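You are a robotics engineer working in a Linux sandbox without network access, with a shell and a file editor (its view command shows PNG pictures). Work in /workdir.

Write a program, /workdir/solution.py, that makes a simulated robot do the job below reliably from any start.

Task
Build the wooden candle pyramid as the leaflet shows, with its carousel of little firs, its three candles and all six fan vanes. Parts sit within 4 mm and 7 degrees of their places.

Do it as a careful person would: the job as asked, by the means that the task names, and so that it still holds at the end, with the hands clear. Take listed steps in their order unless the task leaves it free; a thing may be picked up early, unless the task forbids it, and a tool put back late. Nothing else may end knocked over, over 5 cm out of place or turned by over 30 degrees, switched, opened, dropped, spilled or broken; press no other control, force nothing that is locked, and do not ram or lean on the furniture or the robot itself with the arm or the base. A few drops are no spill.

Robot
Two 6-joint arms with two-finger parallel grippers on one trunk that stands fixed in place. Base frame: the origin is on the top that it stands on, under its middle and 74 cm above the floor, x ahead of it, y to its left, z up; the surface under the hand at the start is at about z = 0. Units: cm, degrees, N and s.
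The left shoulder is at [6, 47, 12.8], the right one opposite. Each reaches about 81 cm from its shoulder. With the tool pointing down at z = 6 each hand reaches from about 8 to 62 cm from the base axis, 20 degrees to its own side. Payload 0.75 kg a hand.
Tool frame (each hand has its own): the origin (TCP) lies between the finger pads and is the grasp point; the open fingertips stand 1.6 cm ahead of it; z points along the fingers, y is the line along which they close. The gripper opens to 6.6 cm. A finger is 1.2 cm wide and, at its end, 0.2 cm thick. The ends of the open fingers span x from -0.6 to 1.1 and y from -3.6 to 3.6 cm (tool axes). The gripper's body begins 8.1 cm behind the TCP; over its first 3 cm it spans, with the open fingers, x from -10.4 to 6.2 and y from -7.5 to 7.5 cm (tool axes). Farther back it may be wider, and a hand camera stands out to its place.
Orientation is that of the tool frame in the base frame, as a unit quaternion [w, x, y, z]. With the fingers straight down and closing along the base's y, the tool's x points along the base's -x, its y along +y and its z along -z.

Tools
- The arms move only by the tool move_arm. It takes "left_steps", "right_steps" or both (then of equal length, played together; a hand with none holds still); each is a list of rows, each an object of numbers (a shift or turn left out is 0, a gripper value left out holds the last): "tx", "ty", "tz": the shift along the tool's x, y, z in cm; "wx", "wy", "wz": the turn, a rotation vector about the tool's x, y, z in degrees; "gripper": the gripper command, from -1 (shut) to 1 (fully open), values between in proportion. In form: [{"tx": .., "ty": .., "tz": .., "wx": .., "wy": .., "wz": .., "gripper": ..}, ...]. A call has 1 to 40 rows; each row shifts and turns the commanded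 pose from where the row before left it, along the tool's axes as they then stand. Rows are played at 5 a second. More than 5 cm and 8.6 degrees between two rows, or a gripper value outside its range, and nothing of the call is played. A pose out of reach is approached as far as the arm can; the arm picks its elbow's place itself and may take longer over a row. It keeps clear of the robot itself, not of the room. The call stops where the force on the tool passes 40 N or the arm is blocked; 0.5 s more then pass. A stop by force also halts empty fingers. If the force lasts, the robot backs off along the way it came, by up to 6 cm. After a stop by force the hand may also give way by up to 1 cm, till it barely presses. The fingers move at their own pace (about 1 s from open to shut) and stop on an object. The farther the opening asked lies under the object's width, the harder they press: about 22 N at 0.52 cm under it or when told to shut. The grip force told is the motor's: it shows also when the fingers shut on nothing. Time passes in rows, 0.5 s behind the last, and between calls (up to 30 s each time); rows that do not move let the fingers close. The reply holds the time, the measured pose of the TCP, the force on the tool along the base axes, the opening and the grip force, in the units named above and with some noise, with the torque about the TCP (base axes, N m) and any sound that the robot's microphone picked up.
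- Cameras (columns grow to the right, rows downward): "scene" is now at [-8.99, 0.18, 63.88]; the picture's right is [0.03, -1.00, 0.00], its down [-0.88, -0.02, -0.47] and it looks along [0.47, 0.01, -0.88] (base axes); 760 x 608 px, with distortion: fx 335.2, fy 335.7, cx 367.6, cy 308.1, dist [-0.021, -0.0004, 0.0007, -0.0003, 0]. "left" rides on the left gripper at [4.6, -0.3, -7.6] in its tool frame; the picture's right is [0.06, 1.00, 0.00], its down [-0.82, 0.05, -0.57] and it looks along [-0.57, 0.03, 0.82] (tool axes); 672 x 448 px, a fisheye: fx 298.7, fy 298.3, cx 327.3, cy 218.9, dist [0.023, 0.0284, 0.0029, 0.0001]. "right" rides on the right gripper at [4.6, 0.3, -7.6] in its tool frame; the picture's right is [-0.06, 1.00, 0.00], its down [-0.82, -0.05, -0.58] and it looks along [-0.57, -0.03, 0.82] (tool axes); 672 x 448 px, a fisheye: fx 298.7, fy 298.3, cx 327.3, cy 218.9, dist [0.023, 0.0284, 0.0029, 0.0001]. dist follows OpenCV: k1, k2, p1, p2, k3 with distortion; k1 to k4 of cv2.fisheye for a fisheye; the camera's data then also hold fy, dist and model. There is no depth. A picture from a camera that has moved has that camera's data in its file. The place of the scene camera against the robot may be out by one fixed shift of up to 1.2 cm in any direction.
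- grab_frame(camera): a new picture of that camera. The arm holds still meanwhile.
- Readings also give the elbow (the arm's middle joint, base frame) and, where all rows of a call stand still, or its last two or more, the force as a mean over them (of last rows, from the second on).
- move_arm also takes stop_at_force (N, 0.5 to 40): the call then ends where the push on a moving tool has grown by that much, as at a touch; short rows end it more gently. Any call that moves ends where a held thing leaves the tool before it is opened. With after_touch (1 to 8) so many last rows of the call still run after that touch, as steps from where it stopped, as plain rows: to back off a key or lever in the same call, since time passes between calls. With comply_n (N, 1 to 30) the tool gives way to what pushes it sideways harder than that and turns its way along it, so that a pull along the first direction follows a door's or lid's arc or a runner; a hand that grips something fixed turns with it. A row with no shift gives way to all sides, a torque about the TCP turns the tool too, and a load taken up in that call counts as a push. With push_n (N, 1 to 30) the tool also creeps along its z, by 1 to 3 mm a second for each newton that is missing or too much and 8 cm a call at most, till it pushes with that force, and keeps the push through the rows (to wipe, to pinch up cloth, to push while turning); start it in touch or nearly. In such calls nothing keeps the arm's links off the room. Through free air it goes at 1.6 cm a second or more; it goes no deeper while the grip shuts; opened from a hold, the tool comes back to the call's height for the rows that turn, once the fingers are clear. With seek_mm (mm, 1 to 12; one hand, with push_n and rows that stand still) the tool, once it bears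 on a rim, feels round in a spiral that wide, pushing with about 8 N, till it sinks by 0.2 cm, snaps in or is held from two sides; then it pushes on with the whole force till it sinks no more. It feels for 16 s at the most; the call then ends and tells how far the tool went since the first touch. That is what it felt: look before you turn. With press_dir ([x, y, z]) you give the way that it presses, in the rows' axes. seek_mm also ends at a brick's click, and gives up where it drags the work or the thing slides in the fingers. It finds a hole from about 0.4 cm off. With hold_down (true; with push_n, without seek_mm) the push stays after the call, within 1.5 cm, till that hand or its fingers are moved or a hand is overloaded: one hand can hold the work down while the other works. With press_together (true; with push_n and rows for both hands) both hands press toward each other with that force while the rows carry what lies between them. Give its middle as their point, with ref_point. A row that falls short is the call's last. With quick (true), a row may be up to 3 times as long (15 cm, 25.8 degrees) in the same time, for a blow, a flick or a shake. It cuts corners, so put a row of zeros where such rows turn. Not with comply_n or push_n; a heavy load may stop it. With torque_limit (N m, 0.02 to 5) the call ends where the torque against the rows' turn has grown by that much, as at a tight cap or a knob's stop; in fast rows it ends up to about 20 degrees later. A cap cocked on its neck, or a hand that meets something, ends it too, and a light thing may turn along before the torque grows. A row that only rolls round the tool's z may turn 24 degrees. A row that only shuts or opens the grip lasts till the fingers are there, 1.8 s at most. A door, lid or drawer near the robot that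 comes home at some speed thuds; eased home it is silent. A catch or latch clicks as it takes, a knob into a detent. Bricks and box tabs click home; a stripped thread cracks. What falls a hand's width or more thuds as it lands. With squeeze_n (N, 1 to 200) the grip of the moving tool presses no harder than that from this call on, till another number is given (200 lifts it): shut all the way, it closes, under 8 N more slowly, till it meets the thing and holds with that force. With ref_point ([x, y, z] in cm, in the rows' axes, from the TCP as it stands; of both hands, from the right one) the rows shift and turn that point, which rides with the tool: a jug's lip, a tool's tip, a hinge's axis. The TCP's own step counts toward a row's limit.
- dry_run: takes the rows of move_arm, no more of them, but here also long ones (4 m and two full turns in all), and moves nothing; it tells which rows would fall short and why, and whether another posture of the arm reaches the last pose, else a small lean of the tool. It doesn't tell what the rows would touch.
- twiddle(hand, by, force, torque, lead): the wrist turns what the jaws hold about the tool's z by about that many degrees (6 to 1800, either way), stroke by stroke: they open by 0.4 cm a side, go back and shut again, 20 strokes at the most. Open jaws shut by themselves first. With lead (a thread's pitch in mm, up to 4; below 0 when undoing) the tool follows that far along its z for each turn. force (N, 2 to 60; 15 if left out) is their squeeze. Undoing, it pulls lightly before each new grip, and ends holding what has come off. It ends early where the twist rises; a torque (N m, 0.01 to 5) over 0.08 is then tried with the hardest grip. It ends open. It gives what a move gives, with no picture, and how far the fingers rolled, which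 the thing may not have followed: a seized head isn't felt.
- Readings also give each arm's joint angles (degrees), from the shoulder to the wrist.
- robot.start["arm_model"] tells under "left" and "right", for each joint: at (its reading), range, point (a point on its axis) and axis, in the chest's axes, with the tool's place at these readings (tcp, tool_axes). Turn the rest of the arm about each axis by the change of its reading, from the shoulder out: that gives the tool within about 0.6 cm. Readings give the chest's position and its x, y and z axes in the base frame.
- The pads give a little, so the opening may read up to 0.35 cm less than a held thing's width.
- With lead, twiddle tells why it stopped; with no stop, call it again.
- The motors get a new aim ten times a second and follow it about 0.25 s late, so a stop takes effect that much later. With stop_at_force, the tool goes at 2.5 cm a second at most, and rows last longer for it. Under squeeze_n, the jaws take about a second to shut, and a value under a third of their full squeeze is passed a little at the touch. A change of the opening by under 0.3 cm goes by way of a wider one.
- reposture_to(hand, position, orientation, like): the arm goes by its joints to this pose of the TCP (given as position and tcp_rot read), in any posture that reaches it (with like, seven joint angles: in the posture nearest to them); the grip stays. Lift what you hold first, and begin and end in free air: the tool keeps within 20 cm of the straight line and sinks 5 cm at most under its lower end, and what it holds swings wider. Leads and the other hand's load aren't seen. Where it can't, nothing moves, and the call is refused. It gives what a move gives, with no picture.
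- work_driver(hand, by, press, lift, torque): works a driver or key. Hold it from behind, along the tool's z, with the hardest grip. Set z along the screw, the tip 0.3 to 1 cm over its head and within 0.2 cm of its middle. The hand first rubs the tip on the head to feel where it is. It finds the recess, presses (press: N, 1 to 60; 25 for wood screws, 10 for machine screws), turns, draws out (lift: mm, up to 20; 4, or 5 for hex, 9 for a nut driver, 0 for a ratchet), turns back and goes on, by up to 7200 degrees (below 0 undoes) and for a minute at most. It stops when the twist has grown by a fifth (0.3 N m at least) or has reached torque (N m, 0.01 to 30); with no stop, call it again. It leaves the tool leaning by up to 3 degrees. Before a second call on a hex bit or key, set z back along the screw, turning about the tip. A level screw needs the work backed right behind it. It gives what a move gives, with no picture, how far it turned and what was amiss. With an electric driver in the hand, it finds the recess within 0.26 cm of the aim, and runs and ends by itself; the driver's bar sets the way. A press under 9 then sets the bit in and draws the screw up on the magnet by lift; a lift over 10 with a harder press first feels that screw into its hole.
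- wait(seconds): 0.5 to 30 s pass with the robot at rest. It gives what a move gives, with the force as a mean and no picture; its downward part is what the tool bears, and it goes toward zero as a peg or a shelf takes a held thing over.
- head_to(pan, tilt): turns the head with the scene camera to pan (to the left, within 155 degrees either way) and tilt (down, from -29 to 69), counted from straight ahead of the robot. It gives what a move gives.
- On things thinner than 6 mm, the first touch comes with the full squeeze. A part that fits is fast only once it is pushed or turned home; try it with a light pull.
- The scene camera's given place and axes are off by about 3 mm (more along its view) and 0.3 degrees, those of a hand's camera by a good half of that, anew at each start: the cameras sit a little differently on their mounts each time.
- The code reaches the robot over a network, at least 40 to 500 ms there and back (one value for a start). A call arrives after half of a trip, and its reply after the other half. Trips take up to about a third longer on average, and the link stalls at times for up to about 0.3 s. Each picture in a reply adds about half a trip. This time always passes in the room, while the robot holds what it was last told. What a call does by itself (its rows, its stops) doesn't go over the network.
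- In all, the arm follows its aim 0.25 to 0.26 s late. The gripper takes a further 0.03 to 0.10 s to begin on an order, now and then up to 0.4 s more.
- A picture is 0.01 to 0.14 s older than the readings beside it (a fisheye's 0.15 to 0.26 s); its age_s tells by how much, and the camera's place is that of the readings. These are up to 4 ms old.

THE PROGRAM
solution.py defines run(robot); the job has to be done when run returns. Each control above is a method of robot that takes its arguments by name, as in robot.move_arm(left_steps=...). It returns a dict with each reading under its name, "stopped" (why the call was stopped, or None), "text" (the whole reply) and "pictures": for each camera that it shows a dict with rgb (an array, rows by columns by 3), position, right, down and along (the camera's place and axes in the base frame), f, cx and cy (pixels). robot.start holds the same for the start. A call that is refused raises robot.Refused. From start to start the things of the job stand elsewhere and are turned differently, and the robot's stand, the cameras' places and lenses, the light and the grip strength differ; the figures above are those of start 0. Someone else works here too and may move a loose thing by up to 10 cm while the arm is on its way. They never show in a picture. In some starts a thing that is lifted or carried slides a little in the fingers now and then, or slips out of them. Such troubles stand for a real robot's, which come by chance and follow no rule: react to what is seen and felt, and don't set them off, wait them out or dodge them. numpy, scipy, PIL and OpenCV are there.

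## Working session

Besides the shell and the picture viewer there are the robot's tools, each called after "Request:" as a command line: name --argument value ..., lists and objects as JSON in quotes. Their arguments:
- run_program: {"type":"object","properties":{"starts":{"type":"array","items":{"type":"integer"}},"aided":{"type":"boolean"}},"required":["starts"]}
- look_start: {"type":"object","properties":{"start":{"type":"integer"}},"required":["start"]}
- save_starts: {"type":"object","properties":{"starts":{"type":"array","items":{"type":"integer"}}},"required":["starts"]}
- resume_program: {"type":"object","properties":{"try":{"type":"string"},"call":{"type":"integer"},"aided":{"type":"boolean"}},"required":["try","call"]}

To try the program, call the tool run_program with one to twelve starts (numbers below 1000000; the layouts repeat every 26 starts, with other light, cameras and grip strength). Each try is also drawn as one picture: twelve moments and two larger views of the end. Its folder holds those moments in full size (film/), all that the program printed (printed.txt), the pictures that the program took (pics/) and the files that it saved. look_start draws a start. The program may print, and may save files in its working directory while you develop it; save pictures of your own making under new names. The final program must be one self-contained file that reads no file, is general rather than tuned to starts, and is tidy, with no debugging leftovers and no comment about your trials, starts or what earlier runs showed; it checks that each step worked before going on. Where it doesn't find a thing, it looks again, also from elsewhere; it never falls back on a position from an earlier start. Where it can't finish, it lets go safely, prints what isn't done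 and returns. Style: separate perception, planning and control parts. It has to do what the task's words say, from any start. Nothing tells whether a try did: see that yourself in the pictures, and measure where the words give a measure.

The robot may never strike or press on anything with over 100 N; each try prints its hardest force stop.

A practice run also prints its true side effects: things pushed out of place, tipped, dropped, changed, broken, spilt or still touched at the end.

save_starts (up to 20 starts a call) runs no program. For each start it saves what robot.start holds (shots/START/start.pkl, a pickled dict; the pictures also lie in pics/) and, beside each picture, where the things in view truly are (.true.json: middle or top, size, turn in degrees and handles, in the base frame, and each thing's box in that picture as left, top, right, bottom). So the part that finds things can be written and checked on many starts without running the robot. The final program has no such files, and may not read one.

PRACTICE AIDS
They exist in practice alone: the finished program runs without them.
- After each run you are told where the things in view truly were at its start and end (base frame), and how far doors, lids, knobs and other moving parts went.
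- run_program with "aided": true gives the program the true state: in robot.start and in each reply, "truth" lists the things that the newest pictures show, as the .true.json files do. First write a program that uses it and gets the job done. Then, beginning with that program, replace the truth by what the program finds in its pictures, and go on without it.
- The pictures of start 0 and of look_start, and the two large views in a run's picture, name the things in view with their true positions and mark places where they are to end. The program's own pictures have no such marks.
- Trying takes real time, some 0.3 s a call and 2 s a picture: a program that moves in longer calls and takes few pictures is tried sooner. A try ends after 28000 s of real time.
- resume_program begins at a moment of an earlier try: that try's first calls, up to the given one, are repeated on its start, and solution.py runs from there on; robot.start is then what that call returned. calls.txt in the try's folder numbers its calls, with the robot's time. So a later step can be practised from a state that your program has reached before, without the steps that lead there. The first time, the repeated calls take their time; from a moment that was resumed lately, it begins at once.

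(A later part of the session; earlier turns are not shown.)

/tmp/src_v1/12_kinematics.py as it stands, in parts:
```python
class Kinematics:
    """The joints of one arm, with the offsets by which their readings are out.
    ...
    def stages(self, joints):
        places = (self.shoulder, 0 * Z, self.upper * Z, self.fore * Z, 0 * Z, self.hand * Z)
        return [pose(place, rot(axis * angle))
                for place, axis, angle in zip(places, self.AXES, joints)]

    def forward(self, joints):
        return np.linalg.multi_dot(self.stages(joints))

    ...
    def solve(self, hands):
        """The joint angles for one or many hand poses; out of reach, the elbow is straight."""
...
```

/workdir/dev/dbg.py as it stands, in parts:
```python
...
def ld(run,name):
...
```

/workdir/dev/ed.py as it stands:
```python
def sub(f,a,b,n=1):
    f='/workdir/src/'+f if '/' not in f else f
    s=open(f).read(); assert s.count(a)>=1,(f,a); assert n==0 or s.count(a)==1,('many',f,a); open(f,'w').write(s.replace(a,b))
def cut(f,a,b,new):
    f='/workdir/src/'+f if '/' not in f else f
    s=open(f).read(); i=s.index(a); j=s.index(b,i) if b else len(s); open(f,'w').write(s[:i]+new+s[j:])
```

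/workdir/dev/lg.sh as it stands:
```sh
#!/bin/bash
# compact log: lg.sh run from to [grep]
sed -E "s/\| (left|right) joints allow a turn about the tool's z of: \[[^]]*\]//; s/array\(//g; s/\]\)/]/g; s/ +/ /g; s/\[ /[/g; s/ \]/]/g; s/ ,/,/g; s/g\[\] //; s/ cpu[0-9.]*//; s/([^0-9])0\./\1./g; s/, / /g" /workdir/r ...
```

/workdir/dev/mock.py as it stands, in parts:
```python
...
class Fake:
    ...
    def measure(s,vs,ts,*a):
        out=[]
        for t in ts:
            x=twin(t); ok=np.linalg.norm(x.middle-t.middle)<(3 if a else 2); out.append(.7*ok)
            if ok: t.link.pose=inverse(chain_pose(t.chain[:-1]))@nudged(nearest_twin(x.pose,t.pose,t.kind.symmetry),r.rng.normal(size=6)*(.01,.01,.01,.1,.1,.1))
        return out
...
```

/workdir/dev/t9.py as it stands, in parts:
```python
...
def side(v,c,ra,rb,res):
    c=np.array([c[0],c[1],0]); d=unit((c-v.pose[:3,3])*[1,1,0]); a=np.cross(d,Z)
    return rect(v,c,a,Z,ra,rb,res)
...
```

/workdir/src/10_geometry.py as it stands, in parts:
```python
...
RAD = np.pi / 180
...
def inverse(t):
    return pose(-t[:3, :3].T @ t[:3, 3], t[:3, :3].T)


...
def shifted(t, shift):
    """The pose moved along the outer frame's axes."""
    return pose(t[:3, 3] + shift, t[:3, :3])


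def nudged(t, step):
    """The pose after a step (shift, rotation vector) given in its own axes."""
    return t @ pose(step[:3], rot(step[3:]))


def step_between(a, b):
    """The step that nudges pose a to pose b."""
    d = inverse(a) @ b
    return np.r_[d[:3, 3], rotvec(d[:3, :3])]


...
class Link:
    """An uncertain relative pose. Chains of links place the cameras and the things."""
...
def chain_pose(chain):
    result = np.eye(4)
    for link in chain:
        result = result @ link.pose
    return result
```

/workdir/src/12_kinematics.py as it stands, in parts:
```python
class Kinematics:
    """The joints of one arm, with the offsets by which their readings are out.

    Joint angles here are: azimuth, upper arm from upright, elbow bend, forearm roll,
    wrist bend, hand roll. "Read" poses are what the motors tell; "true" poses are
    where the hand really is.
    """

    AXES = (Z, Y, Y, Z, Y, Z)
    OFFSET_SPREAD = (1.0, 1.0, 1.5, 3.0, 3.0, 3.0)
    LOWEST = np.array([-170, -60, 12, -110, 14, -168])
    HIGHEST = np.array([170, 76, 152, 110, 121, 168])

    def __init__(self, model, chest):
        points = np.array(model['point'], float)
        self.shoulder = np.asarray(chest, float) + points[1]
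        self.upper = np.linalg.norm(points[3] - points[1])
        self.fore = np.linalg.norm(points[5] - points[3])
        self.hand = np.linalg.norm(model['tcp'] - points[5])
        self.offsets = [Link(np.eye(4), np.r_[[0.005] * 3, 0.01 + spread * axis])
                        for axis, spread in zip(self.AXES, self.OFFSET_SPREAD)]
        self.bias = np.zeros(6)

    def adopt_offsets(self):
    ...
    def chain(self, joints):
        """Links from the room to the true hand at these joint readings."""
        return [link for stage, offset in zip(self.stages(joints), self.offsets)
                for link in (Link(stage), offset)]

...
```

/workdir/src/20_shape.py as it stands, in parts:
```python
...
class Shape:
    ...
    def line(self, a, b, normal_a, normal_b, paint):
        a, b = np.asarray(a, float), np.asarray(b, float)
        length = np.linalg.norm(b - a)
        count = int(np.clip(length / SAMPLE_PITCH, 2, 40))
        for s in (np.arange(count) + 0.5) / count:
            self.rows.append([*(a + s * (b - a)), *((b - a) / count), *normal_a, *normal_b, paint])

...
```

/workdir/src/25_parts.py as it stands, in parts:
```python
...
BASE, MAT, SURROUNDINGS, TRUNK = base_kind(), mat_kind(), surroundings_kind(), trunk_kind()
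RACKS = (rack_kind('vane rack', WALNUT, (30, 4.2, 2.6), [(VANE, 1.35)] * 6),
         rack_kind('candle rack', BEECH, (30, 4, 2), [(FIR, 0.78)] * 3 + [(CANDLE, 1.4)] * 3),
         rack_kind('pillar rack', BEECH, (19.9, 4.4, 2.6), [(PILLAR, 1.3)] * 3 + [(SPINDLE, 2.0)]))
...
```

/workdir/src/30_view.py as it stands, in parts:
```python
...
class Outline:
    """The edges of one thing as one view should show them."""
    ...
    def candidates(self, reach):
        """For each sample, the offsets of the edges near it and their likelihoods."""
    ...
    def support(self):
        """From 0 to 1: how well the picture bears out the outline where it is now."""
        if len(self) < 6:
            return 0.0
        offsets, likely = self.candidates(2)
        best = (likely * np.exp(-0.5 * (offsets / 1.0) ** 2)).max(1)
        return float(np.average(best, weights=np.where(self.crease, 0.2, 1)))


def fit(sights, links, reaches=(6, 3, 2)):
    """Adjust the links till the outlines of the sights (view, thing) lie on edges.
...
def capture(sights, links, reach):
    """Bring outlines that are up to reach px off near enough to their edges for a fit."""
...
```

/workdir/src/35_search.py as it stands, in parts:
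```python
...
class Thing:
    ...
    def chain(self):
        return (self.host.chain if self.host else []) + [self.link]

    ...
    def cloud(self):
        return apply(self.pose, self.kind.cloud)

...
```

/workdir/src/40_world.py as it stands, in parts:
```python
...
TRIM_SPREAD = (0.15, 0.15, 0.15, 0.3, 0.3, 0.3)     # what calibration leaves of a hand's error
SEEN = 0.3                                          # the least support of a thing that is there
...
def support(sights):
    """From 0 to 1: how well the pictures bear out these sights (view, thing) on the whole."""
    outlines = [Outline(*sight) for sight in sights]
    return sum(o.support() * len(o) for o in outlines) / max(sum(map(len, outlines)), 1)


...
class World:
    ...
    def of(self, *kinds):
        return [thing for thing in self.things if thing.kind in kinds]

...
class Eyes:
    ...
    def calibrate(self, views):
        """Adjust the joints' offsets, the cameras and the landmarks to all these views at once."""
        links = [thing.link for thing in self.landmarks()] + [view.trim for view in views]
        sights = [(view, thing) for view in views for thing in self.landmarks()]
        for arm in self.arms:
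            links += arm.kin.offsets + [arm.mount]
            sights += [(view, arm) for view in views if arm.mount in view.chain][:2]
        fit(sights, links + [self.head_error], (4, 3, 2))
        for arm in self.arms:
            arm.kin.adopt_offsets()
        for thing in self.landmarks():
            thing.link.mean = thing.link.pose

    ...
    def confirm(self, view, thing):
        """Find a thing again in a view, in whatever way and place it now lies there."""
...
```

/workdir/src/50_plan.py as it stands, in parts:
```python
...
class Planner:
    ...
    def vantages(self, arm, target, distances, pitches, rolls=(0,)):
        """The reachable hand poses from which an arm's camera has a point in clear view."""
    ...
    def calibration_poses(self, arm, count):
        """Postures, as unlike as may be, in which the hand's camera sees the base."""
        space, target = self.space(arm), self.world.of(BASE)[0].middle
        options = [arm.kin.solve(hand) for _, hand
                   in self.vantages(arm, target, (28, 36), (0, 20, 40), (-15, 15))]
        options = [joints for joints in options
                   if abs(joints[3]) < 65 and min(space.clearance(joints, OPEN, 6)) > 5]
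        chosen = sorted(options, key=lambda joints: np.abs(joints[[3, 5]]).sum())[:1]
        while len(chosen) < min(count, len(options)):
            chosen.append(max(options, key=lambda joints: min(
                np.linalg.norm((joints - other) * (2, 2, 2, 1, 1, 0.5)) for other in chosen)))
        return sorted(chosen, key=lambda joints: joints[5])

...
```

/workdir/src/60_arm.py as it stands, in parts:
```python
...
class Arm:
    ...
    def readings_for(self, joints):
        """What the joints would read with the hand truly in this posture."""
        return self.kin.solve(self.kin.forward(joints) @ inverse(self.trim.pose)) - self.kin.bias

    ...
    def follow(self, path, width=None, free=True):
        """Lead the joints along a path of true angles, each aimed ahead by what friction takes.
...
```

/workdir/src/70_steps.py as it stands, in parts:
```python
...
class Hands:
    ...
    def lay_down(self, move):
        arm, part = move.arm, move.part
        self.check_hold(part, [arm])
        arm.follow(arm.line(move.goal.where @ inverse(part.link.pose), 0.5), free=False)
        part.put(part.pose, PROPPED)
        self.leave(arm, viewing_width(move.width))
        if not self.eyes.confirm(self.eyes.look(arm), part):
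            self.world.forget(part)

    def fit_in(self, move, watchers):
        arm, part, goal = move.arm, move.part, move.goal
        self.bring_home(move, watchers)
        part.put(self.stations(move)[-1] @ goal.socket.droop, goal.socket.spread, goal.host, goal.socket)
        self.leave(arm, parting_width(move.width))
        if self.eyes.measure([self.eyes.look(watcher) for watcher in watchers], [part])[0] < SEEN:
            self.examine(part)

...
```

```bash
cd /workdir/dev; python3 - <<'E'
from ed import *
sub('70_steps.py','''        arm.follow(arm.line(move.goal.where @ inverse(part.link.pose), 0.5), free=False)
''','''        down = shifted(arm.pose, (0.1 - part.cloud[:, 2].min()) * Z)
        arm.follow(arm.line(down, 0.5), free=False)
''')
E
for n in 0 3 7 8 9 11 12 14; do ./lg.sh 010_start$n 0 27 'calibrate' | tail -1 | cut -c1-200; done; ./lg.sh 010_start3 0 27 'register' | cut -c1-60 | tr '\n' ' '; echo; ./lg.sh 010_start9 339 440 '=====|plan|delivery|SETB|confirm.*hub|watch|measure ..hub|rel' | cut -c1-170 | head -30
```

```text
[25 78s] calibrate [[.73 -.55 .13 -1.53 -.68 -2.47] [-1.44 -.74 .06 5.2 -1.14 .25]] trim [-.04 .1 -.14 -.09 .02 -.12] TRUE [33.8 5.5 1.8] tilt0 yaw-90.0 z[.0 3.6] est[34.19 5.77 1.84]
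[25 75s] calibrate [[2.21 -.35 -.06 -4.6 1.71 .54] [-1.09 -2.01 3.34 4.82 -1.65 -.35]] trim [-.14 -.04 -.09 .07 -.51 .66] TRUE [36.1 5.6 1.8] tilt0 yaw-95.0 z[.0 3.6] est[36.03 5.7 1.84]
[25 80s] calibrate [[-.4 -.22 .35 1.17 -1.41 .09] [-.71 -.44 .48 2.35 -1.52 -2.91]] trim [-.02 .07 -.01 .11 -.25 -.04] TRUE [28.8 10.5 1.8] tilt0 yaw-90.0 z[.0 3.6] est[29.07 10.63 1.83]
[25 83s] calibrate [[.4 -.25 .39 -2.1 -.68 -2.58] [-2.15 -1.4 2.29 4.57 .65 -2.92]] trim [.05 -.06 -.09 .45 -.27 .26] TRUE [36.1 4.0 1.8] tilt0 yaw-86.0 z[.0 3.6] est[35.95 3.73 1.82]
[25 77s] calibrate [[1.16 -.27 -.38 -4.06 2.1 -4.1] [1.69 .09 -.14 -4.62 1.54 2.5]] trim [-.04 .06 -.03 -.04 .08 .07] TRUE [32.3 4.1 1.8] tilt0 yaw-92.0 z[.0 3.6] est[31.6 3.74 1.82]
[25 78s] calibrate [[-1.35 .35 -.52 3.67 -.29 2.14] [-.17 .18 -.16 .57 -.41 -2.88]] trim [-.04 .02 . .1 -.29 -.02] TRUE [24.9 5.9 1.8] tilt0 yaw5.0 z[.0 3.6] est[25.1 6.1 1.83]
[25 80s] calibrate [[-1.22 .44 -.44 3.04 -1.27 4.08] [-.37 -.12 -.21 .53 -.8 2.92]] trim [-.1 .03 -.06 -.05 -.08 -.12] TRUE [37.6 5.0 1.8] tilt0 yaw-102.0 z[.0 3.6] est[38.08 5. 1.82]
[25 80s] calibrate [[.57 -.16 .08 -.56 1.32 -2.02] [.33 .04 -.18 .04 .27 -.03]] trim [.02 -.01 .04 .07 -.18 -.09] TRUE [34.8 6.3 1.8] tilt0 yaw-92.0 z[.0 3.6] est[34.56 6.45 1.82]
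[6 26s] register left True support .75 [8 31s] register left True support .73 [10 35s] register left True support .71 [12 39s] register left True support .75 [14 43s] register left True support .69 [17 55s] register right True support .67 [19 61s] register right True support .65 [21 65s] register right True support .72 [23 70s] register right True support .73 [25 75s] register right True support .70 
[339 719s] ===== hub 1 0
[341 722s] plan hub@[47.96 3.33 -.] tilt.4 yaw22 left w5.80 cost .78 to [31.77 3.99 16.04] q [[-37. 54. 61. -41. 46. 76.] [-52. 19. 87. -26. 43. 42.]]
[343 728s] measure ['hub@[48.41 1.42 .04] tilt1.0 yaw23 .05'] trims [[.59 -.04 .48 -.1 .48 .1]] TRUE [49.4 12.2 2.4] tilt0 yaw83.0 z[.0 4.8] est[48.42 1.46 2.46]
[343 728s] measure ['hub@[48.56 -.46 .1] tilt.8 yaw40 .09'] trims [[.66 -.07 .57 -.06 .33 .11]] TRUE [49.4 12.2 2.4] tilt0 yaw83.0 z[.0 4.8] est[48.59 -.45 2.53]
[343 728s] confirm False hub@[47.96 3.33 -.] tilt.4 yaw22 moved .00
[343 728s] SETBACK the hub is not where it was | l n18 g[1.0] F[1.1 -1.4 2.5] w6.59 gf.1 
[347 739s] ===== hub 1 1
[349 741s] plan hub@[48.6 11.91 -.] tilt.1 yaw23 left w5.80 cost .61 to [31.77 3.99 16.04] q [[-38. 45. 71. -4. 44. 11.] [-62. 27. 69. 7. 65. -24.]]
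[351 746s] measure ['hub@[48.83 11.92 .] tilt.2 yaw24 .85'] trims [[.04 -. .09 .02 -.02 -.01]] TRUE [49.4 12.2 2.4] tilt0 yaw83.0 z[.0 4.8] est[48.83 11.91 2.43]
[351 746s] measure ['hub@[48.84 11.92 .01] tilt.2 yaw23 .84'] trims [[.03 -. .09 . . -.]] TRUE [49.4 12.2 2.4] tilt0 yaw83.0 z[.0 4.8] est[48.84 11.91 2.43]
[351 746s] confirm True hub@[48.84 11.92 .01] tilt.2 yaw23 moved .24
[351 746s] plan hub@[48.84 11.92 .01] tilt.2 yaw23 left w5.80 cost .18 to [31.77 3.99 16.04] q [[-38. 46. 71. -4. 44. 10.] [-62. 27. 69. 7. 65. -24.]]
[356 753s] measure ['hub@[48.95 11.93 1.33] tilt.1 yaw23 .81'] trims [[-. . -. -. -. -.]] TRUE [49.4 12.3 3.6] tilt0 yaw83.0 z[1.2 6.0] est[48.95 11.93 3.75]
[356 753s] delivery hub@[48.95 11.93 1.33] tilt.1 yaw23 left w5.81 cost .01 to [31.77 3.99 16.04] q [[-62. 27. 69. 7. 65. -24.]]
[358 762s] watch 2 [34.73 -3.76 23.12]
[360 762s] measure ['hub@[31.7 4.43 19.71] tilt.2 yaw30 .79' 'spindle@[31.66 3.72 .42] tilt.2 yaw38 .75'] trims [[-.01 .03 -.12 .01 -.35 .01] [.1 -. .03 -.01 -.24 .01]] T
[360 762s] rel 2 [.36 .55 1.79 .01 -.2 -.]
[364 766s] measure ['hub@[31.61 3.73 18.33] tilt.4 yaw30 .78' 'spindle@[31.63 3.76 .41] tilt.5 yaw38 .67'] trims [[-.01 -. -.12 .01 -.25 -.] [.09 -.02 .01 .04 -.21 -.05]]
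[364 766s] rel 2 [-.13 -.13 .42 .14 -.04 -.]
[365 769s] rel 2 [-.02 -. .41 .08 .17 -.]
[366 771s] rel 1 [.11 -.1 1.05 -.2 -.06 -.]
[369 772s] measure ['hub@[31.84 3.72 16.02] tilt1.3 yaw31 .79' 'spindle@[31.68 3.82 .4] tilt.3 yaw38 .00'] trims [[.04 -.01 -.13 -.09 -.22 .16] [.07 -.03 -.04 -.08 -.02 -
[369 772s] SETBACK the spindle is not seen where it should be | l n2 F[2.2 -2.9 9.4] w5.69 gf27.5 
[375 785s] ===== hub 1 2
[375 785s] delivery hub@[24.02 43.12 25.68] tilt20.0 yaw60 left w5.81 cost .01 to [31.75 3.86 16.] q [[-62. 27. 69. 8. 65. -24.]]
[377 794s] watch 2 [34.8 -3.74 22.98]
[379 794s] measure ['hub@[32.07 4.01 18.56] tilt1.1 yaw30 .78' 'spindle@[31.65 3.76 .4] tilt.3 yaw38 .76'] trims [[.02 .03 -.11 .08 -.28 -.01] [.09 -.02 -. .06 -.15 -.11]
[379 794s] rel 2 [.48 .09 .65 .54 -.84 -.]
[382 800s] rel 2 [-.1 .1 .46 .17 -.17 -.]
[383 802s] rel 1 [-.08 .05 1.07 .02 -.02 -.]
```

```bash
cd /workdir/dev; ./lg.sh 010_start8 27 330 '=====|SETB|confirm|discover|FORGET' | cut -c1-130 | head -48; ./lg.sh 010_start8 194 194 | cut -c1-220; python3 dbg.py 010_start8 30 194 size=640 pad=0 cols=2
```

```text
[28 93s] discover ['fir@[14.72 18.36 -.] tilt.1 yaw0' 'fir@[15.93 -8.86 -.] tilt.1 yaw-0' 'fir@[28.17 17.33 1.56] tilt103.2 yaw79'
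[30 103s] confirm True spindle@[41.51 -11. .63] tilt1.9 yaw91 moved .25
[51 139s] ===== disc 1 0
[55 154s] confirm True disc@[12.24 -22.34 -.02] tilt.8 yaw58 moved .72
[92 233s] ===== fir 1 0
[94 236s] confirm False pillar@[25.69 -11.16 1.32] tilt.3 yaw91 moved .00
[97 259s] confirm True fir@[14.69 18.16 .] tilt.4 yaw0 moved .18
[131 323s] ===== fir 2 0
[133 327s] confirm True pillar@[25.79 -11.43 1.31] tilt.4 yaw89 moved .24
[136 344s] confirm True fir@[15.69 -9.22 -.02] tilt.5 yaw0 moved .42
[154 394s] ===== fir 3 0
[156 397s] confirm True pillar@[36.37 -11.43 1.34] tilt1.8 yaw90 moved .31
[159 410s] confirm True fir@[28.18 17.35 1.56] tilt101.6 yaw79 moved .07
[168 434s] SETBACK stopped in row 24 (left hand): the force on the tool passed its limit at 62 N (the readings are from after the 
[174 444s] confirm True vane@[9.9 23.94 .2] tilt32.5 yaw50 moved .56
[174 444s] ===== fir 3 1
[189 473s] ===== pillar 1 0
[191 477s] confirm True pillar rack@[40.91 -11.53 .] tilt.0 yaw-0 moved 7.20
[191 477s] confirm False pillar@[43.57 -11.47 1.3] tilt1.8 yaw90 moved .00
[191 477s] confirm False yoke@[35.97 -25.35 .08] tilt.2 yaw11 moved .00
[194 497s] confirm False pillar@[33. -11.49 1.29] tilt.3 yaw90 moved .00
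[194 497s] FORGET pillar@[33. -11.49 1.29] tilt.3 yaw90
[194 497s] SETBACK the pillar is not where it was | l n25 g[.39] F[.9 -.9 2.1] w4.56 gf.0 stops so far: 1 the hardest at 62 N
[197 507s] confirm True pillar@[37.77 -11.57 1.27] tilt5.7 yaw91 moved 1.13
[197 507s] confirm False pillar@[43.02 -11.41 1.3] tilt1.8 yaw91 moved .00
[197 507s] discover ['pillar@[25.75 -11.3 .8] tilt89.9 yaw-24']
[197 507s] ===== pillar 1 1
[199 515s] confirm False pillar@[43.02 -11.41 1.3] tilt1.8 yaw91 moved .00
[201 526s] confirm False pillar@[37.77 -11.57 1.27] tilt5.7 yaw91 moved .00
[201 526s] FORGET pillar@[37.77 -11.57 1.27] tilt5.7 yaw91
[201 526s] SETBACK the pillar is not where it was | l n23 g[.39] F[1.2 -.7 3.0] w4.56 gf.0 stops so far: 1 the hardest at 62 N
[205 536s] confirm False pillar@[43.02 -11.41 1.3] tilt1.8 yaw91 moved .00
[205 536s] discover ['pillar@[37.77 -11.57 1.27] tilt6.0 yaw91']
[205 536s] ===== pillar 1 2
[207 540s] confirm False pillar@[43.02 -11.41 1.3] tilt1.8 yaw91 moved .00
[209 550s] confirm True pillar@[36.51 -11.17 1.33] tilt1.1 yaw91 moved .78
[211 556s] confirm True pillar@[36.58 -11.18 1.4] tilt1.4 yaw91 moved .07
[233 597s] ===== pillar 2 0
[235 600s] confirm False pillar@[41.78 -11.07 1.3] tilt1.8 yaw91 moved .00
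[238 611s] confirm False pillar@[41.78 -11.07 1.3] tilt1.8 yaw91 moved .00
[238 611s] FORGET pillar@[41.78 -11.07 1.3] tilt1.8 yaw91
[238 611s] SETBACK the pillar is not where it was | r n13 g[.39] F[-1.1 .1 1.9] w4.59 gf.0 stops so far: 1 the hardest at 62 N
[242 620s] discover ['pillar@[31.21 -11.32 1.29] tilt1.0 yaw91']
[242 620s] ===== pillar 2 1
[246 628s] confirm True pillar@[30.7 -11.44 1.36] tilt1.1 yaw92 moved .55
[268 669s] ===== pillar 3 0
[270 672s] confirm False vane@[9.9 23.94 .2] tilt32.5 yaw50 moved .00
[276 690s] confirm True pillar rack@[33.88 -11.29 .] tilt.0 yaw-178 moved 4.77
[194 497s] measure ['pillar@[32.82 -11.42 1.28] tilt3.9 yaw91 .09'] trims [[-.01 .02 .11 -.55 -.22 .49]] TRUE [31.4 -11.2 7.4] tilt0 yaw-88.0 z[1.3 13.4] est[32.58 -11.08 7.31]
[194 497s] measure ['pillar@[32.61 -11.44 1.25] tilt4.9 yaw91 .12'] trims [[-.01 .02 .04 -.34 .06 .28]] TRUE [31.4 -11.2 7.4] tilt0 yaw-88.0 z[1.3 13.4] est[32.32 -11.01 7.28]
[194 497s] confirm False pillar@[33. -11.49 1.29] tilt.3 yaw90 moved .00
[194 497s] FORGET pillar@[33. -11.49 1.29] tilt.3 yaw90
[194 497s] SETBACK the pillar is not where it was | l n25 g[.39] F[.9 -.9 2.1] w4.56 gf.0 stops so far: 1 the hardest at 62 N
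30 True
194 False
```

View /tmp/a.png

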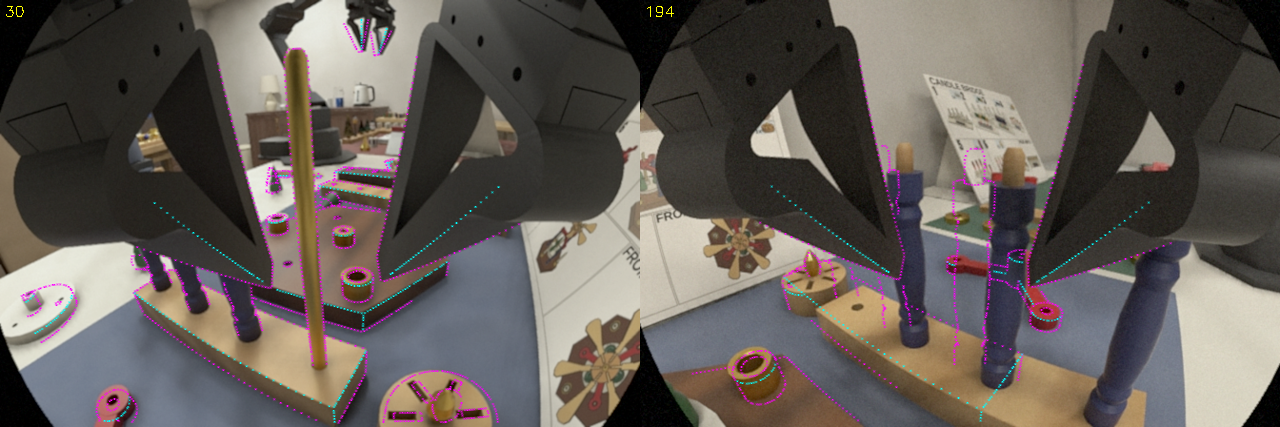

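```bash
cd /workdir/dev; cat > t29.py <<'E'
from dbg import *
from multiprocessing import Pool
def f(n):
    run='010_start%d'%n; E0,v0=ld(run,'calib'); ref={t.kind:t.pose for t in E0.world.of(BASE,MAT,*RACKS)}; out=[]
    def rec(E,v,tag):
        arm=[a for a in E.arms if a.mount in v.chain]
        if not arm: return
        arm=arm[0]; L=E.world.of(BASE,MAT,*RACKS)
        for t in L: t.link.pose=ref[t.kind]
        v.trim.info=np.diag(np.array([1,1,1,2,2,2.])**-2); S=[(v,t) for t in L]
        capture(S,[v.trim],20); info=fit(S,[v.trim],(10,6,3,2)); sd=np.sqrt(np.diag(np.linalg.inv(info)))
        read=chain_pose(v.chain[:12:2])
        out.append((tag,arm.side,arm.kin.solve(read),chain_pose(v.chain[:13]),support(S),sd,step_between(np.eye(4),v.trim.pose)))
    for v in v0: rec(E0,v,0)
    for p in sorted(glob.glob(f'/workdir/runs/{run}/dbg/*confirm.pkl')):
        k=int(os.path.basename(p)[:4])
        if k<{3:170}.get(n,400):
            E,v,t=ld(run,os.path.basename(p)); rec(E,v,k)
    for p in sorted(glob.glob(f'/workdir/runs/{run}/dbg/*measure.pkl'))[1::3]:
        k=int(os.path.basename(p)[:4])
        if k<{3:170}.get(n,400):
            E,vs,t,a=ld(run,os.path.basename(p))
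            for v in vs: rec(E,v,k)
    return n,out
if __name__=='__main__': pickle.dump(dict(Pool(2).map(f,[0,3,7,8,9,11,14],1)),open('/tmp/cal.pkl','wb'))
E
OMP_NUM_THREADS=1 python3 t29.py; cat > t30.py <<'E'
from load import *
from scipy.optimize import least_squares
D=pickle.load(open('/tmp/cal.pkl','rb')); s=pickle.load(open('/workdir/shots/0/start.pkl','rb'))
for n,R in D.items():
  for side in('left','right'):
    K=Kinematics(s['arm_model'][side],s['chest position']); S=[r for r in R if r[1]==side and r[4]>.5 and r[5][:3].max()<.06]
    def res(p,mode):
        o=[]
        for r in S:
            q=r[2]+p[:6]; T=K.forward(q)
            if 'g' in mode:
                reach=np.linalg.norm((T[:3,3]-K.shoulder)[:2])/50; q=q+np.array([0,p[12]*(reach-1),p[13]*np.sin((q[1]+q[2])*RAD),0,0,0]); T=K.forward(q)
            if 's' in mode: T=K.forward(q+p[15:21]*(r[2]-S[0][2])/50)
            if 't' in mode: T=nudged(T,np.r_[p[6:9],p[21:23],0])
            if 'b' in mode: T=shifted(T,p[9:12])
            o.append(step_between(T,r[3])*(1,1,1,.4,.4,.4))
        return np.r_[np.ravel(o),.02*p]
    tr=np.array([r[6] for r in S]); line='%d %s n%d now %.2f max %.2f'%(n,side[0],len(S),np.sqrt((tr[:,:3]**2).sum(1).mean()),np.linalg.norm(tr[:,:3],axis=1).max())
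    for mode in('','t','b','bg','bs','btgs'):
        r=least_squares(res,np.zeros(23),args=(mode,),max_nfev=4); e=r.fun[:-23].reshape(-1,6); line+=' | %s %.2f %.2f'%(mode,np.sqrt((e[:,:3]**2).sum(1).mean()),np.sqrt((e[:,3:]**2).sum(1).mean())/.4)
        if mode=='b': x=r.x
    print(line,x[:6].round(1),x[9:12])
E
python3 t30.py
```

```text
0 l n23 now 0.29 max 0.48 |  0.22 0.56 | t 0.22 0.55 | b 0.19 0.54 | bg 0.19 0.54 | bs 0.19 0.54 | btgs 0.18 0.53 [ 0.4 -0.  -0.5 -1.5 -0.5 -2.7] [-0.04  0.26 -0.03]
0 r n22 now 0.40 max 0.72 |  0.32 0.54 | t 0.24 0.39 | b 0.19 0.41 | bg 0.19 0.40 | bs 0.19 0.38 | btgs 0.16 0.34 [-1.1 -0.  -0.9  5.1 -0.9  0.5] [-0.05 -0.58 -0.07]
3 l n12 now 0.33 max 0.54 |  0.29 0.35 | t 0.24 0.31 | b 0.25 0.37 | bg 0.25 0.37 | bs 0.23 0.33 | btgs 0.22 0.29 [ 2.3 -0.2 -0.5 -4.5  2.1  0.5] [-0.26 -0.08 -0.18]
3 r n13 now 0.79 max 1.41 |  0.32 0.56 | t 0.21 0.29 | b 0.18 0.35 | bg 0.18 0.36 | bs 0.15 0.34 | btgs 0.13 0.25 [-0.7 -0.1 -0.2  4.5 -0.4 -0.5] [ 0.24 -0.82  0.11]
7 l n30 now 0.16 max 0.48 |  0.15 0.53 | t 0.15 0.50 | b 0.16 0.52 | bg 0.15 0.52 | bs 0.14 0.50 | btgs 0.13 0.49 [-0.3 -0.3  0.5  1.2 -1.4  0. ] [-0.03 -0.04 -0.05]
7 r n26 now 0.22 max 0.92 |  0.22 0.58 | t 0.19 0.53 | b 0.21 0.57 | bg 0.20 0.58 | bs 0.21 0.55 | btgs 0.17 0.50 [-0.5 -0.3  0.5  2.3 -1.7 -2.8] [ 0.17 -0.15  0.12]
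8 l n23 now 0.21 max 0.41 |  0.19 0.36 | t 0.18 0.31 | b 0.18 0.36 | bg 0.16 0.38 | bs 0.17 0.29 | btgs 0.15 0.28 [ 0.4  0.1  0.1 -2.1 -0.8 -2.6] [-0.14  0.1   0.07]
8 r n17 now 0.42 max 0.83 |  0.23 0.55 | t 0.19 0.50 | b 0.16 0.53 | bg 0.16 0.52 | bs 0.16 0.52 | btgs 0.16 0.50 [-1.9 -0.3  0.4  4.5  1.6 -3.1] [ 0.04 -0.44  0.14]
9 l n30 now 0.29 max 0.42 |  0.22 0.52 | t 0.19 0.45 | b 0.18 0.50 | bg 0.17 0.50 | bs 0.18 0.46 | btgs 0.16 0.43 [ 1.1 -0.3 -0.5 -3.8  2.1 -4.1] [-0.26  0.09 -0.11]
9 r n28 now 0.15 max 0.36 |  0.13 0.37 | t 0.13 0.35 | b 0.13 0.35 | bg 0.13 0.35 | bs 0.12 0.33 | btgs 0.12 0.32 [ 1.8  0.2 -0.3 -4.7  1.5  2.6] [ 0.05 -0.09 -0.05]
11 l n29 now 0.17 max 0.39 |  0.16 0.48 | t 0.15 0.42 | b 0.14 0.47 | bg 0.14 0.46 | bs 0.14 0.44 | btgs 0.14 0.40 [-1.2  0.2 -0.5  3.7 -0.2  2.3] [-0.1  -0.08 -0.16]
11 r n24 now 0.19 max 0.41 |  0.18 0.42 | t 0.17 0.38 | b 0.15 0.39 | bg 0.15 0.39 | bs 0.15 0.37 | btgs 0.14 0.35 [-0.2  0.1  0.1  0.6 -0.3 -3. ] [0.12 0.19 0.08]
14 l n29 now 0.15 max 0.33 |  0.14 0.49 | t 0.13 0.46 | b 0.14 0.49 | bg 0.14 0.48 | bs 0.14 0.47 | btgs 0.12 0.43 [ 0.5 -0.1  0.1 -0.6  1.3 -2.1] [ 0.01  0.06 -0.03]
14 r n23 now 0.12 max 0.23 |  0.10 0.33 | t 0.10 0.27 | b 0.09 0.31 | bg 0.08 0.31 | bs 0.09 0.28 | btgs 0.08 0.26 [ 0.5  0.2 -0.3  0.1  0.3  0. ] [ 0.13 -0.15  0.04]
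```

```bash
cd /workdir/dev; cat > t31.py <<'E'
from load import *
from scipy.optimize import least_squares
D=pickle.load(open('/tmp/cal.pkl','rb')); s=pickle.load(open('/workdir/shots/0/start.pkl','rb'))
for name,sg in (('old',[1,1,1.5,3,3,3]+[.001]*6),('tight',[1.5,.3,.5,3,3,3]+[.001]*6),('b',[1.5,.3,.5,3,3,3]+[.001]*3+[.3]*3),('b2',[1.5,.15,.3,3,3,3]+[.001]*3+[.3]*3),('t',[1.5,.3,.5,3,3,3]+[.3]*3+[.001]*3),('bt',[1.5,.2,.4,3,3,3]+[.15]*3+[.3]*3)):
  out=[]
  for n,R in D.items():
   for side in('left','right'):
    K=Kinematics(s['arm_model'][side],s['chest position']); A=[r for r in R if r[1]==side and r[4]>.5 and r[5][:3].max()<.06]
    def res(p,S): return np.array([step_between(shifted(nudged(K.forward(r[2]+p[:6]),np.r_[p[6:9],0,0,0]),p[9:]),r[3]) for r in S])
    C=[r for r in A if r[0]==0]
    r=least_squares(lambda p:np.r_[(res(p,C)/TRIM_SPREAD).ravel(),p/sg],np.zeros(12),x_scale=sg)
    e=np.linalg.norm(res(r.x,[r for r in A if r[0]])[:,:3],axis=1); out.append((np.sqrt((e**2).mean()),e.max()))
  out=np.array(out); print(name,out[:,0],out.mean(0),out.max(0))
E
python3 t31.py
```

```text
old [0.32 0.4  0.43 0.47 0.18 0.24 0.23 0.31 0.27 0.15 0.18 0.22 0.16 0.12] [0.26 0.49] [0.47 0.92]
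tight [0.3  0.4  0.43 0.52 0.18 0.24 0.22 0.36 0.26 0.15 0.19 0.22 0.16 0.12] [0.27 0.49] [0.52 0.89]
b [0.31 0.25 0.47 0.34 0.18 0.23 0.23 0.25 0.25 0.15 0.17 0.19 0.16 0.12] [0.24 0.47] [0.47 0.94]
b2 [0.32 0.24 0.48 0.33 0.19 0.24 0.23 0.26 0.25 0.15 0.18 0.19 0.16 0.12] [0.24 0.47] [0.48 0.95]
t [0.38 0.33 0.46 0.37 0.2  0.21 0.24 0.29 0.25 0.15 0.18 0.22 0.16 0.12] [0.26 0.47] [0.46 0.8 ]
bt [0.32 0.24 0.47 0.32 0.18 0.22 0.23 0.26 0.24 0.15 0.18 0.19 0.16 0.13] [0.24 0.46] [0.47 0.88]
```

```bash
cd /workdir/dev; python3 - <<'E'
from ed import *
sub('12_kinematics.py','OFFSET_SPREAD = (1.0, 1.0, 1.5, 3.0, 3.0, 3.0)','OFFSET_SPREAD = (1.5, 0.3, 0.5, 3.0, 3.0, 3.0)')
sub('12_kinematics.py','''        self.bias = np.zeros(6)
''','''        self.foot = Link(np.eye(4), (0.3, 0.3, 0.3, 0.01, 0.01, 0.01))
        self.bias = np.zeros(6)
''')
sub('12_kinematics.py','''        return [link for stage, offset in zip(self.stages(joints), self.offsets)
                for link in (Link(stage), offset)]''','''        return [self.foot] + [link for stage, offset in zip(self.stages(joints), self.offsets)
                              for link in (Link(stage), offset)]''')
sub('60_arm.py','''        return self.kin.solve(self.kin.forward(joints) @ inverse(self.trim.pose)) - self.kin.bias''','''        hand = inverse(self.kin.foot.pose) @ self.kin.forward(joints) @ inverse(self.trim.pose)
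        return self.kin.solve(hand) - self.kin.bias''')
sub('40_world.py','arm.kin.offsets + [arm.mount]','arm.kin.offsets + [arm.kin.foot, arm.mount]')
sub('50_plan.py','''        options = [arm.kin.solve(hand) for _, hand
                   in self.vantages(arm, target, (28, 36), (0, 20, 40), (-15, 15))]''','''        options = [arm.kin.solve(hand) for aside in (-10 * Y, 10 * Y) for _, hand
                   in self.vantages(arm, target + aside, (28, 36), (0, 20, 40), (-12, 12))]''')
sub('40_world.py','''    """From 0 to 1: how well the pictures bear out these sights (view, thing) on the whole."""
    outlines = [Outline(*sight) for sight in sights]
    return sum(o.support() * len(o) for o in outlines) / max(sum(map(len, outlines)), 1)''','''    """From 0 to 1: how well the pictures bear out these sights (view, thing); SEEN if hidden."""
    outlines = [o for o in (Outline(*sight) for sight in sights) if len(o) > 5]
    return SEEN + sum((o.support() - SEEN) * len(o) for o in outlines) / max(sum(map(len, outlines)), 25)''')
sub('30_view.py','''        if len(self) < 6:
            return 0.0
        offsets, likely = self.candidates(2)''','''        if len(self) < 6:
            return 0.0
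        offsets, likely = self.candidates(2)''')
sub('70_steps.py','[part])[0] < SEEN:','[part])[0] <= SEEN:')
E
cat > stats.py <<'E'
import sys,re,glob
for f in sorted(glob.glob('/workdir/runs/%s*/log.txt'%sys.argv[1])):
    o=[]
    for l in open(f):
        if '=====' in l: w=l.split(); o.append(' '+w[3][:2]+(w[4] if w[3] in('vane',) else '')+':')
        elif not o: continue
        elif ' hold w' in l: o[-1]+='.'
        elif 'stirred' in l: o[-1]+='s'
        elif 'pushed' in l: o[-1]+='p'
        elif 'SETBACK' in l: o[-1]+='!'
        elif 'RELAY' in l and 'delivery' in l: o[-1]+='R'
    print(f.split('/')[3][4:],''.join(o).replace('...pp.','+'))
E
python3 stats.py 010; ./lg.sh 010_start0 400 700 '=====|SETB|FITTED|FORGET|delivery' | cut -c1-150
```

```text
start0  sp:..pp. di:..spp. fi:+ fi:+ fi:+ pi:+ pi:..pp. pi:+ yo:..p..pp. ca:+ ca:+ ca:..pp. hu:..pp! hu:.pp! hu:.pp! hu:R. hu:..pp. va1:..pp. va2:+ va3:+ va4:..pp. va5:.R. va5:..pp. va6:...spp.sp.sp.sp.sp.sp.sp.sp.sp!!!! hu:R.
start11  sp:+ di:+ fi:+ fi:..pp. fi:..pp. pi:+ pi:+ pi:...spp. yo:...p..pp. ca:..pp. ca:+ ca:..pp. hu:+ va1:..pp. va2:+ va3:+ va4:+ va5:..pp. va6:+
start12  sp:+ di:..pp. fi:+ fi:+ fi:..pp. pi:+ pi:..pp. pi:+ yo:..p..pp. ca:+ ca:+ ca:+ hu:+ va1:+ va2:..pp. va3:..pp. va4:..pp. va5:+ va6:+! va6:R. va6:+
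start14  sp:+ di:+ fi:..pp. fi:..pp. fi:.R.! fi:.R.! fi:..sp+ pi:...spp. pi:+ pi:+ yo:..p..pp. ca:+ ca:+ ca:..pp. hu:..pp! hu:..pp! hu:.pp! hu:R. hu:+ va1:+ va2:..spp. va3:+ va4:...! va4:..pp. va5:..pp. va6:+
start3  sp:+ di:..pp. fi:...sp+ fi:.R. fi:..pp. fi:.R.!!!!!!
start7  sp:+ di:..pp. fi:+ fi:..pp. fi:+ pi:+ pi:+ pi:+ yo:..p..pp. ca:+ ca:+ ca:+ hu:+ va1:..pp. va2:+ va3:+ va4:..pp. va5:..pp. va6:..pp.
start8  sp:..pp. di:..sp.sp.spp. fi:...sp+ fi:..pp. fi:.R.! fi:.pp. pi:! pi:! pi:+ pi:! pi:+ pi:! pi:! pi:! pi:! pi:!
start9  sp:+ di:..pp. fi:..pp. fi:..pp. fi:..pp. pi:..pp. pi:+ pi:+ yo:..p..pp. ca:+ ca:+ ca:+ hu:! hu:...pp! hu:.pp! hu:R. hu:...pp!R.
[404 820s] ===== hub 1 3
[404 820s] delivery hub@[23.76 -36.72 25.99] tilt29.4 yaw166 right w5.79 cost 4.85 to [11. 15. .1] RELAY q [[85. 53. 60. 2. 37. -3.]]
[414 845s] ===== hub 1 3
[424 860s] delivery hub@[11.3 15.03 1.28] tilt.9 yaw-178 right w5.82 cost .00 to [34.36 6.03 16.06] q [[62. 41. 49. -2. 59. 3.]]
[438 878s] FITTED hub [.01 .01 .02 .23 .02 -.] TRUE [33.9 5.6 18.4] tilt0 yaw90.0 z[16.0 20.8] est[34.28 5.9 18.52]
[438 878s] ===== vane 1 0
[448 896s] delivery vane@[18.08 43.11 1.64] tilt33.8 yaw-32 left w.49 cost .79 to [34.29 7.66 17.17] q [[-54. 37. 47. -. 96. -144.]]
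[463 919s] FITTED vane [-.03 -.07 .01 -1.32 2.75 -.06] TRUE [34.0 12.6 18.0] tilt6 yaw90.0 z[15.8 20.1] est[34.59 12.97 18.12]
[463 919s] ===== vane 2 0
[472 933s] delivery vane@[45.5 30.56 4.29] tilt4.0 yaw91 left w.49 cost .59 to [34.53 4.45 17.28] q [[-56. 43. 37. -. 97. 34.]]
[488 955s] FITTED vane [-.04 -.03 .01 -.41 2.33 -.22] TRUE [33.9 12.5 18.3] tilt3 yaw90.0 z[16.5 20.2] est[34.53 -.62 18.54]
[488 955s] ===== vane 3 0
[498 973s] delivery vane@[19.29 9.68 1.56] tilt20.3 yaw-156 left w.49 cost 4.65 to [32.99 5.16 17.15] q [[-58. 40. 42. 1. 97. 91.]]
[514 996s] FITTED vane [-.03 -.07 .01 -1.39 2.88 .31] TRUE [33.7 12.3 18.5] tilt3 yaw91.0 z[16.7 20.3] est[28.47 2.59 18.11]
[514 996s] ===== vane 4 0
[524 1019s] delivery vane@[40.12 30.44 4.31] tilt3.8 yaw91 left w.46 cost .98 to [35.83 6.88 17.23] q [[-54. 43. 37. 3. 101. -85.]]
[539 1043s] FITTED vane [-.03 -.03 -.01 -1.4 2.57 .05] TRUE [33.8 12.4 18.4] tilt3 yaw91.0 z[16.5 20.2] est[40.01 9.48 18.55]
[539 1043s] ===== vane 5 0
[550 1069s] delivery vane@[14.76 -3.41 1.53] tilt19.1 yaw-103 left w.49 cost 6.44 to [42.61 44.62 .2] RELAY q [[-1. 25. 100. -8. 54. 43.]]
[556 1088s] ===== vane 5 0
[565 1100s] delivery vane@[41.82 43.54 1.9] tilt32.4 yaw-40 left w.49 cost 8.57 to [35.8 5.21 17.17] q [[-56. 37. 47. 6. 86. -28.]]
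[579 1123s] FITTED vane [-.01 -.06 -.01 -1.66 2.39 .3] TRUE [39.9 2.3 18.0] tilt6 yaw-30.0 z[15.9 20.2] est[40.27 2.6 18.17]
[579 1123s] ===== vane 6 0
[588 1138s] delivery vane@[58.07 39.79 1.43] tilt7.3 yaw-105 left w.49 cost 7.16 to [32.91 6.88 17.26] q [[-56. 37. 46. . 97. 153.]]
[631 1247s] SETBACK the vane does not go in | l n14 F[2.5 -3.8 7.8] w.37 gf22.1 
[640 1288s] FORGET vane@[35.94 6.41 17.23] tilt3.0 yaw35
[640 1288s] SETBACK a vane is not in its place | r n14 g[1.0] F[-3.0 -4.2 -.6] w6.60 gf.0 
[649 1322s] FORGET vane@[34.62 3.68 17.2] tilt1.9 yaw-85
[649 1322s] SETBACK a vane is not in its place | r n11 g[1.0] F[-4.0 -6.5 -4.2] w6.60 gf.1 
[657 1356s] FORGET hub@[35.05 6.16 16.15] tilt17.4 yaw174
[657 1356s] SETBACK a hub is not in its place | r n17 g[1.0] F[.7 -4.9 -.1] w6.60 gf.1 
[663 1369s] ===== hub 1 4
[663 1369s] delivery vane@[24.5 43.02 25.38] tilt3.2 yaw-12 left w.49 cost .24 to [36.48 44.39 .32] RELAY q [[5. 33. 95. -14. 79. 46.]]
```

```bash
cd /workdir/dev; ./lg.sh 010_start0 590 612 'measure|rel|stirred|hold' | sed -E 's/trims.*//' | cut -c1-150 | head -34; python3 dbg.py 010_start0 599 604 607 12:522 size=520 pad=50 cols=3
```

```text
[592 1150s] measure ['vane@[33.19 6.57 20.3] tilt4.1 yaw150 .69' 'hub@[34.56 5.93 16.1] tilt3.0 yaw150 .68'] 
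[592 1150s] hold w.37 moved in hand [-.36 -.09 .44 -1.66 1.63 -.07]
[592 1150s] rel 2 [-.04 .07 1.71 -3.14 1.76 -.43]
[596 1155s] measure ['vane@[33.21 6.68 18.98] tilt3.2 yaw150 .59' 'hub@[34.6 5.93 16.1] tilt3.1 yaw150 .66'] 
[596 1155s] hold w.37 moved in hand [.01 .01 . .11 -.05 .15]
[596 1155s] rel 2 [-.02 .01 .38 -.08 -.04 .49]
[596 1155s] rel 2 [-.02 .01 .38 -.08 -.04 .49]
[597 1161s] rel 1 [-.05 -.04 .47 -. .11 .1]
[599 1165s] stirred [-.07 -.1 -.03]
[601 1165s] measure ['vane@[33.13 6.7 17.48] tilt2.0 yaw150 .56' 'hub@[34.72 5.69 16.07] tilt1.9 yaw150 .64'] 
[601 1165s] hold w.37 moved in hand [.01 -.03 -.01 -.05 -.2 .5]
[601 1165s] rel 1 [.08 -.07 .39 -1.04 -3.74 .13]
[601 1165s] rel 1 [.08 -.07 .39 -1.04 -3.74 .13]
[603 1179s] stirred [-.08 -.03 .]
[605 1179s] measure ['vane@[33.1 6.5 17.48] tilt3.1 yaw150 .70' 'hub@[34.68 5.55 16.08] tilt2.8 yaw150 .62'] 
[605 1179s] hold w.37 moved in hand [-.01 .01 . -.19 .3 -.33]
[605 1179s] rel 1 [.02 -.02 .42 .51 .21 -.33]
[605 1179s] rel 1 [.02 -.02 .42 .51 .21 -.33]
[607 1185s] stirred [-.08 .09 .01]
[609 1185s] measure ['vane@[33.09 6.47 17.49] tilt3.8 yaw150 .72' 'hub@[34.67 5.52 16.09] tilt3.0 yaw151 .60'] 
[609 1185s] hold w.37 moved in hand [-.01 -.02 .01 -.02 -.03 .32]
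[609 1185s] rel 1 [.01 -.04 .42 .73 .73 -.25]
[609 1185s] rel 1 [.01 -.04 .42 .73 .73 -.25]
[611 1196s] stirred [-.03 -.09 .04]Traceback (most recent call last):
  File "/workdir/dev/dbg.py", line 41, in <module>
    show(sys.argv[1],[a for a in sys.argv[2:] if '=' not in a],**{k:int(v) for k,v in kw.items()})
    ~~~~^^^^^^^^^^^^^^^^^^^^^^^^^^^^^^^^^^^^^^^^^^^^^^^^^^^^^^^^^^^^^^^^^^^^^^^^^^^^^^^^^^^^^^^^^^
  File "/workdir/dev/dbg.py", line 28, in show
    else: E,vs,ts,a=ld(r,'%04d_measure'%int(n)); print(n,np.round(E.measure(vs,ts,*a),2))
                    ~~^^^^^^^^^^^^^^^^^^^^^^^^^
  File "/workdir/dev/dbg.py", line 9, in ld
    f=sorted(glob.glob(f'/workdir/runs/{run}/dbg/{name}*'))[0]
      ~~~~~~~~~~~~~~~~~~~~~~~~~~~~~~~~~~~~~~~~~~~~~~~~~~~~~^^^
IndexError: list index out of range
```

```bash
cd /workdir/dev; ./lg.sh 010_start0 580 588 'plan|hold|mv' | cut -c1-170; python3 dbg.py 010_start0 588 592 609 size=480 pad=50 cols=3
```

```text
[581 1126s] plan vane@[57.53 40.42 .2] tilt32.3 yaw-106 left w.45 cost 2.73 to [32.91 6.88 17.26] q [[-12. 54. 52. 10. 77. 92.] [-56. 40. 42. -. 101. 154.]]
[582 1132s] mv l n22 g[.05] F[1.1 -.7 1.1] w3.47 gf.0 at [58.43 38.3 6.79]
[583 1132s] plan vane@[57.49 40.21 .21] tilt32.1 yaw-105 left w.45 cost 2.23 to [32.91 6.88 17.26] q [[-12. 54. 51. 9. 77. 91.] [-56. 40. 42. -. 101. 154.]]
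[584 1133s] mv l n2 g[-.53] F[11.2 -2.2 -1.3] w1.58 gf.0 at [58.39 38.55 5.86]
[585 1135s] mv l n4 F[.7 -.3 2.7] w1.58 gf.0 at [58.21 39.04 3.17]
[586 1136s] mv l n1 g[-1.0] F[3.3 -.3 3.0] w.37 gf21.8 at [58.18 39.1 2.93]
[587 1138s] mv l n3 F[.4 -.1 -2.8] w.37 gf22.0 at [58.03 39.12 4.23]
[588 1138s] hold w.37 moved in hand [.29 .03 .25 -.61 -2.58 -.42]
588 [0.64]
592 [0.69 0.68]
609 [0.72 0.6 ]
```

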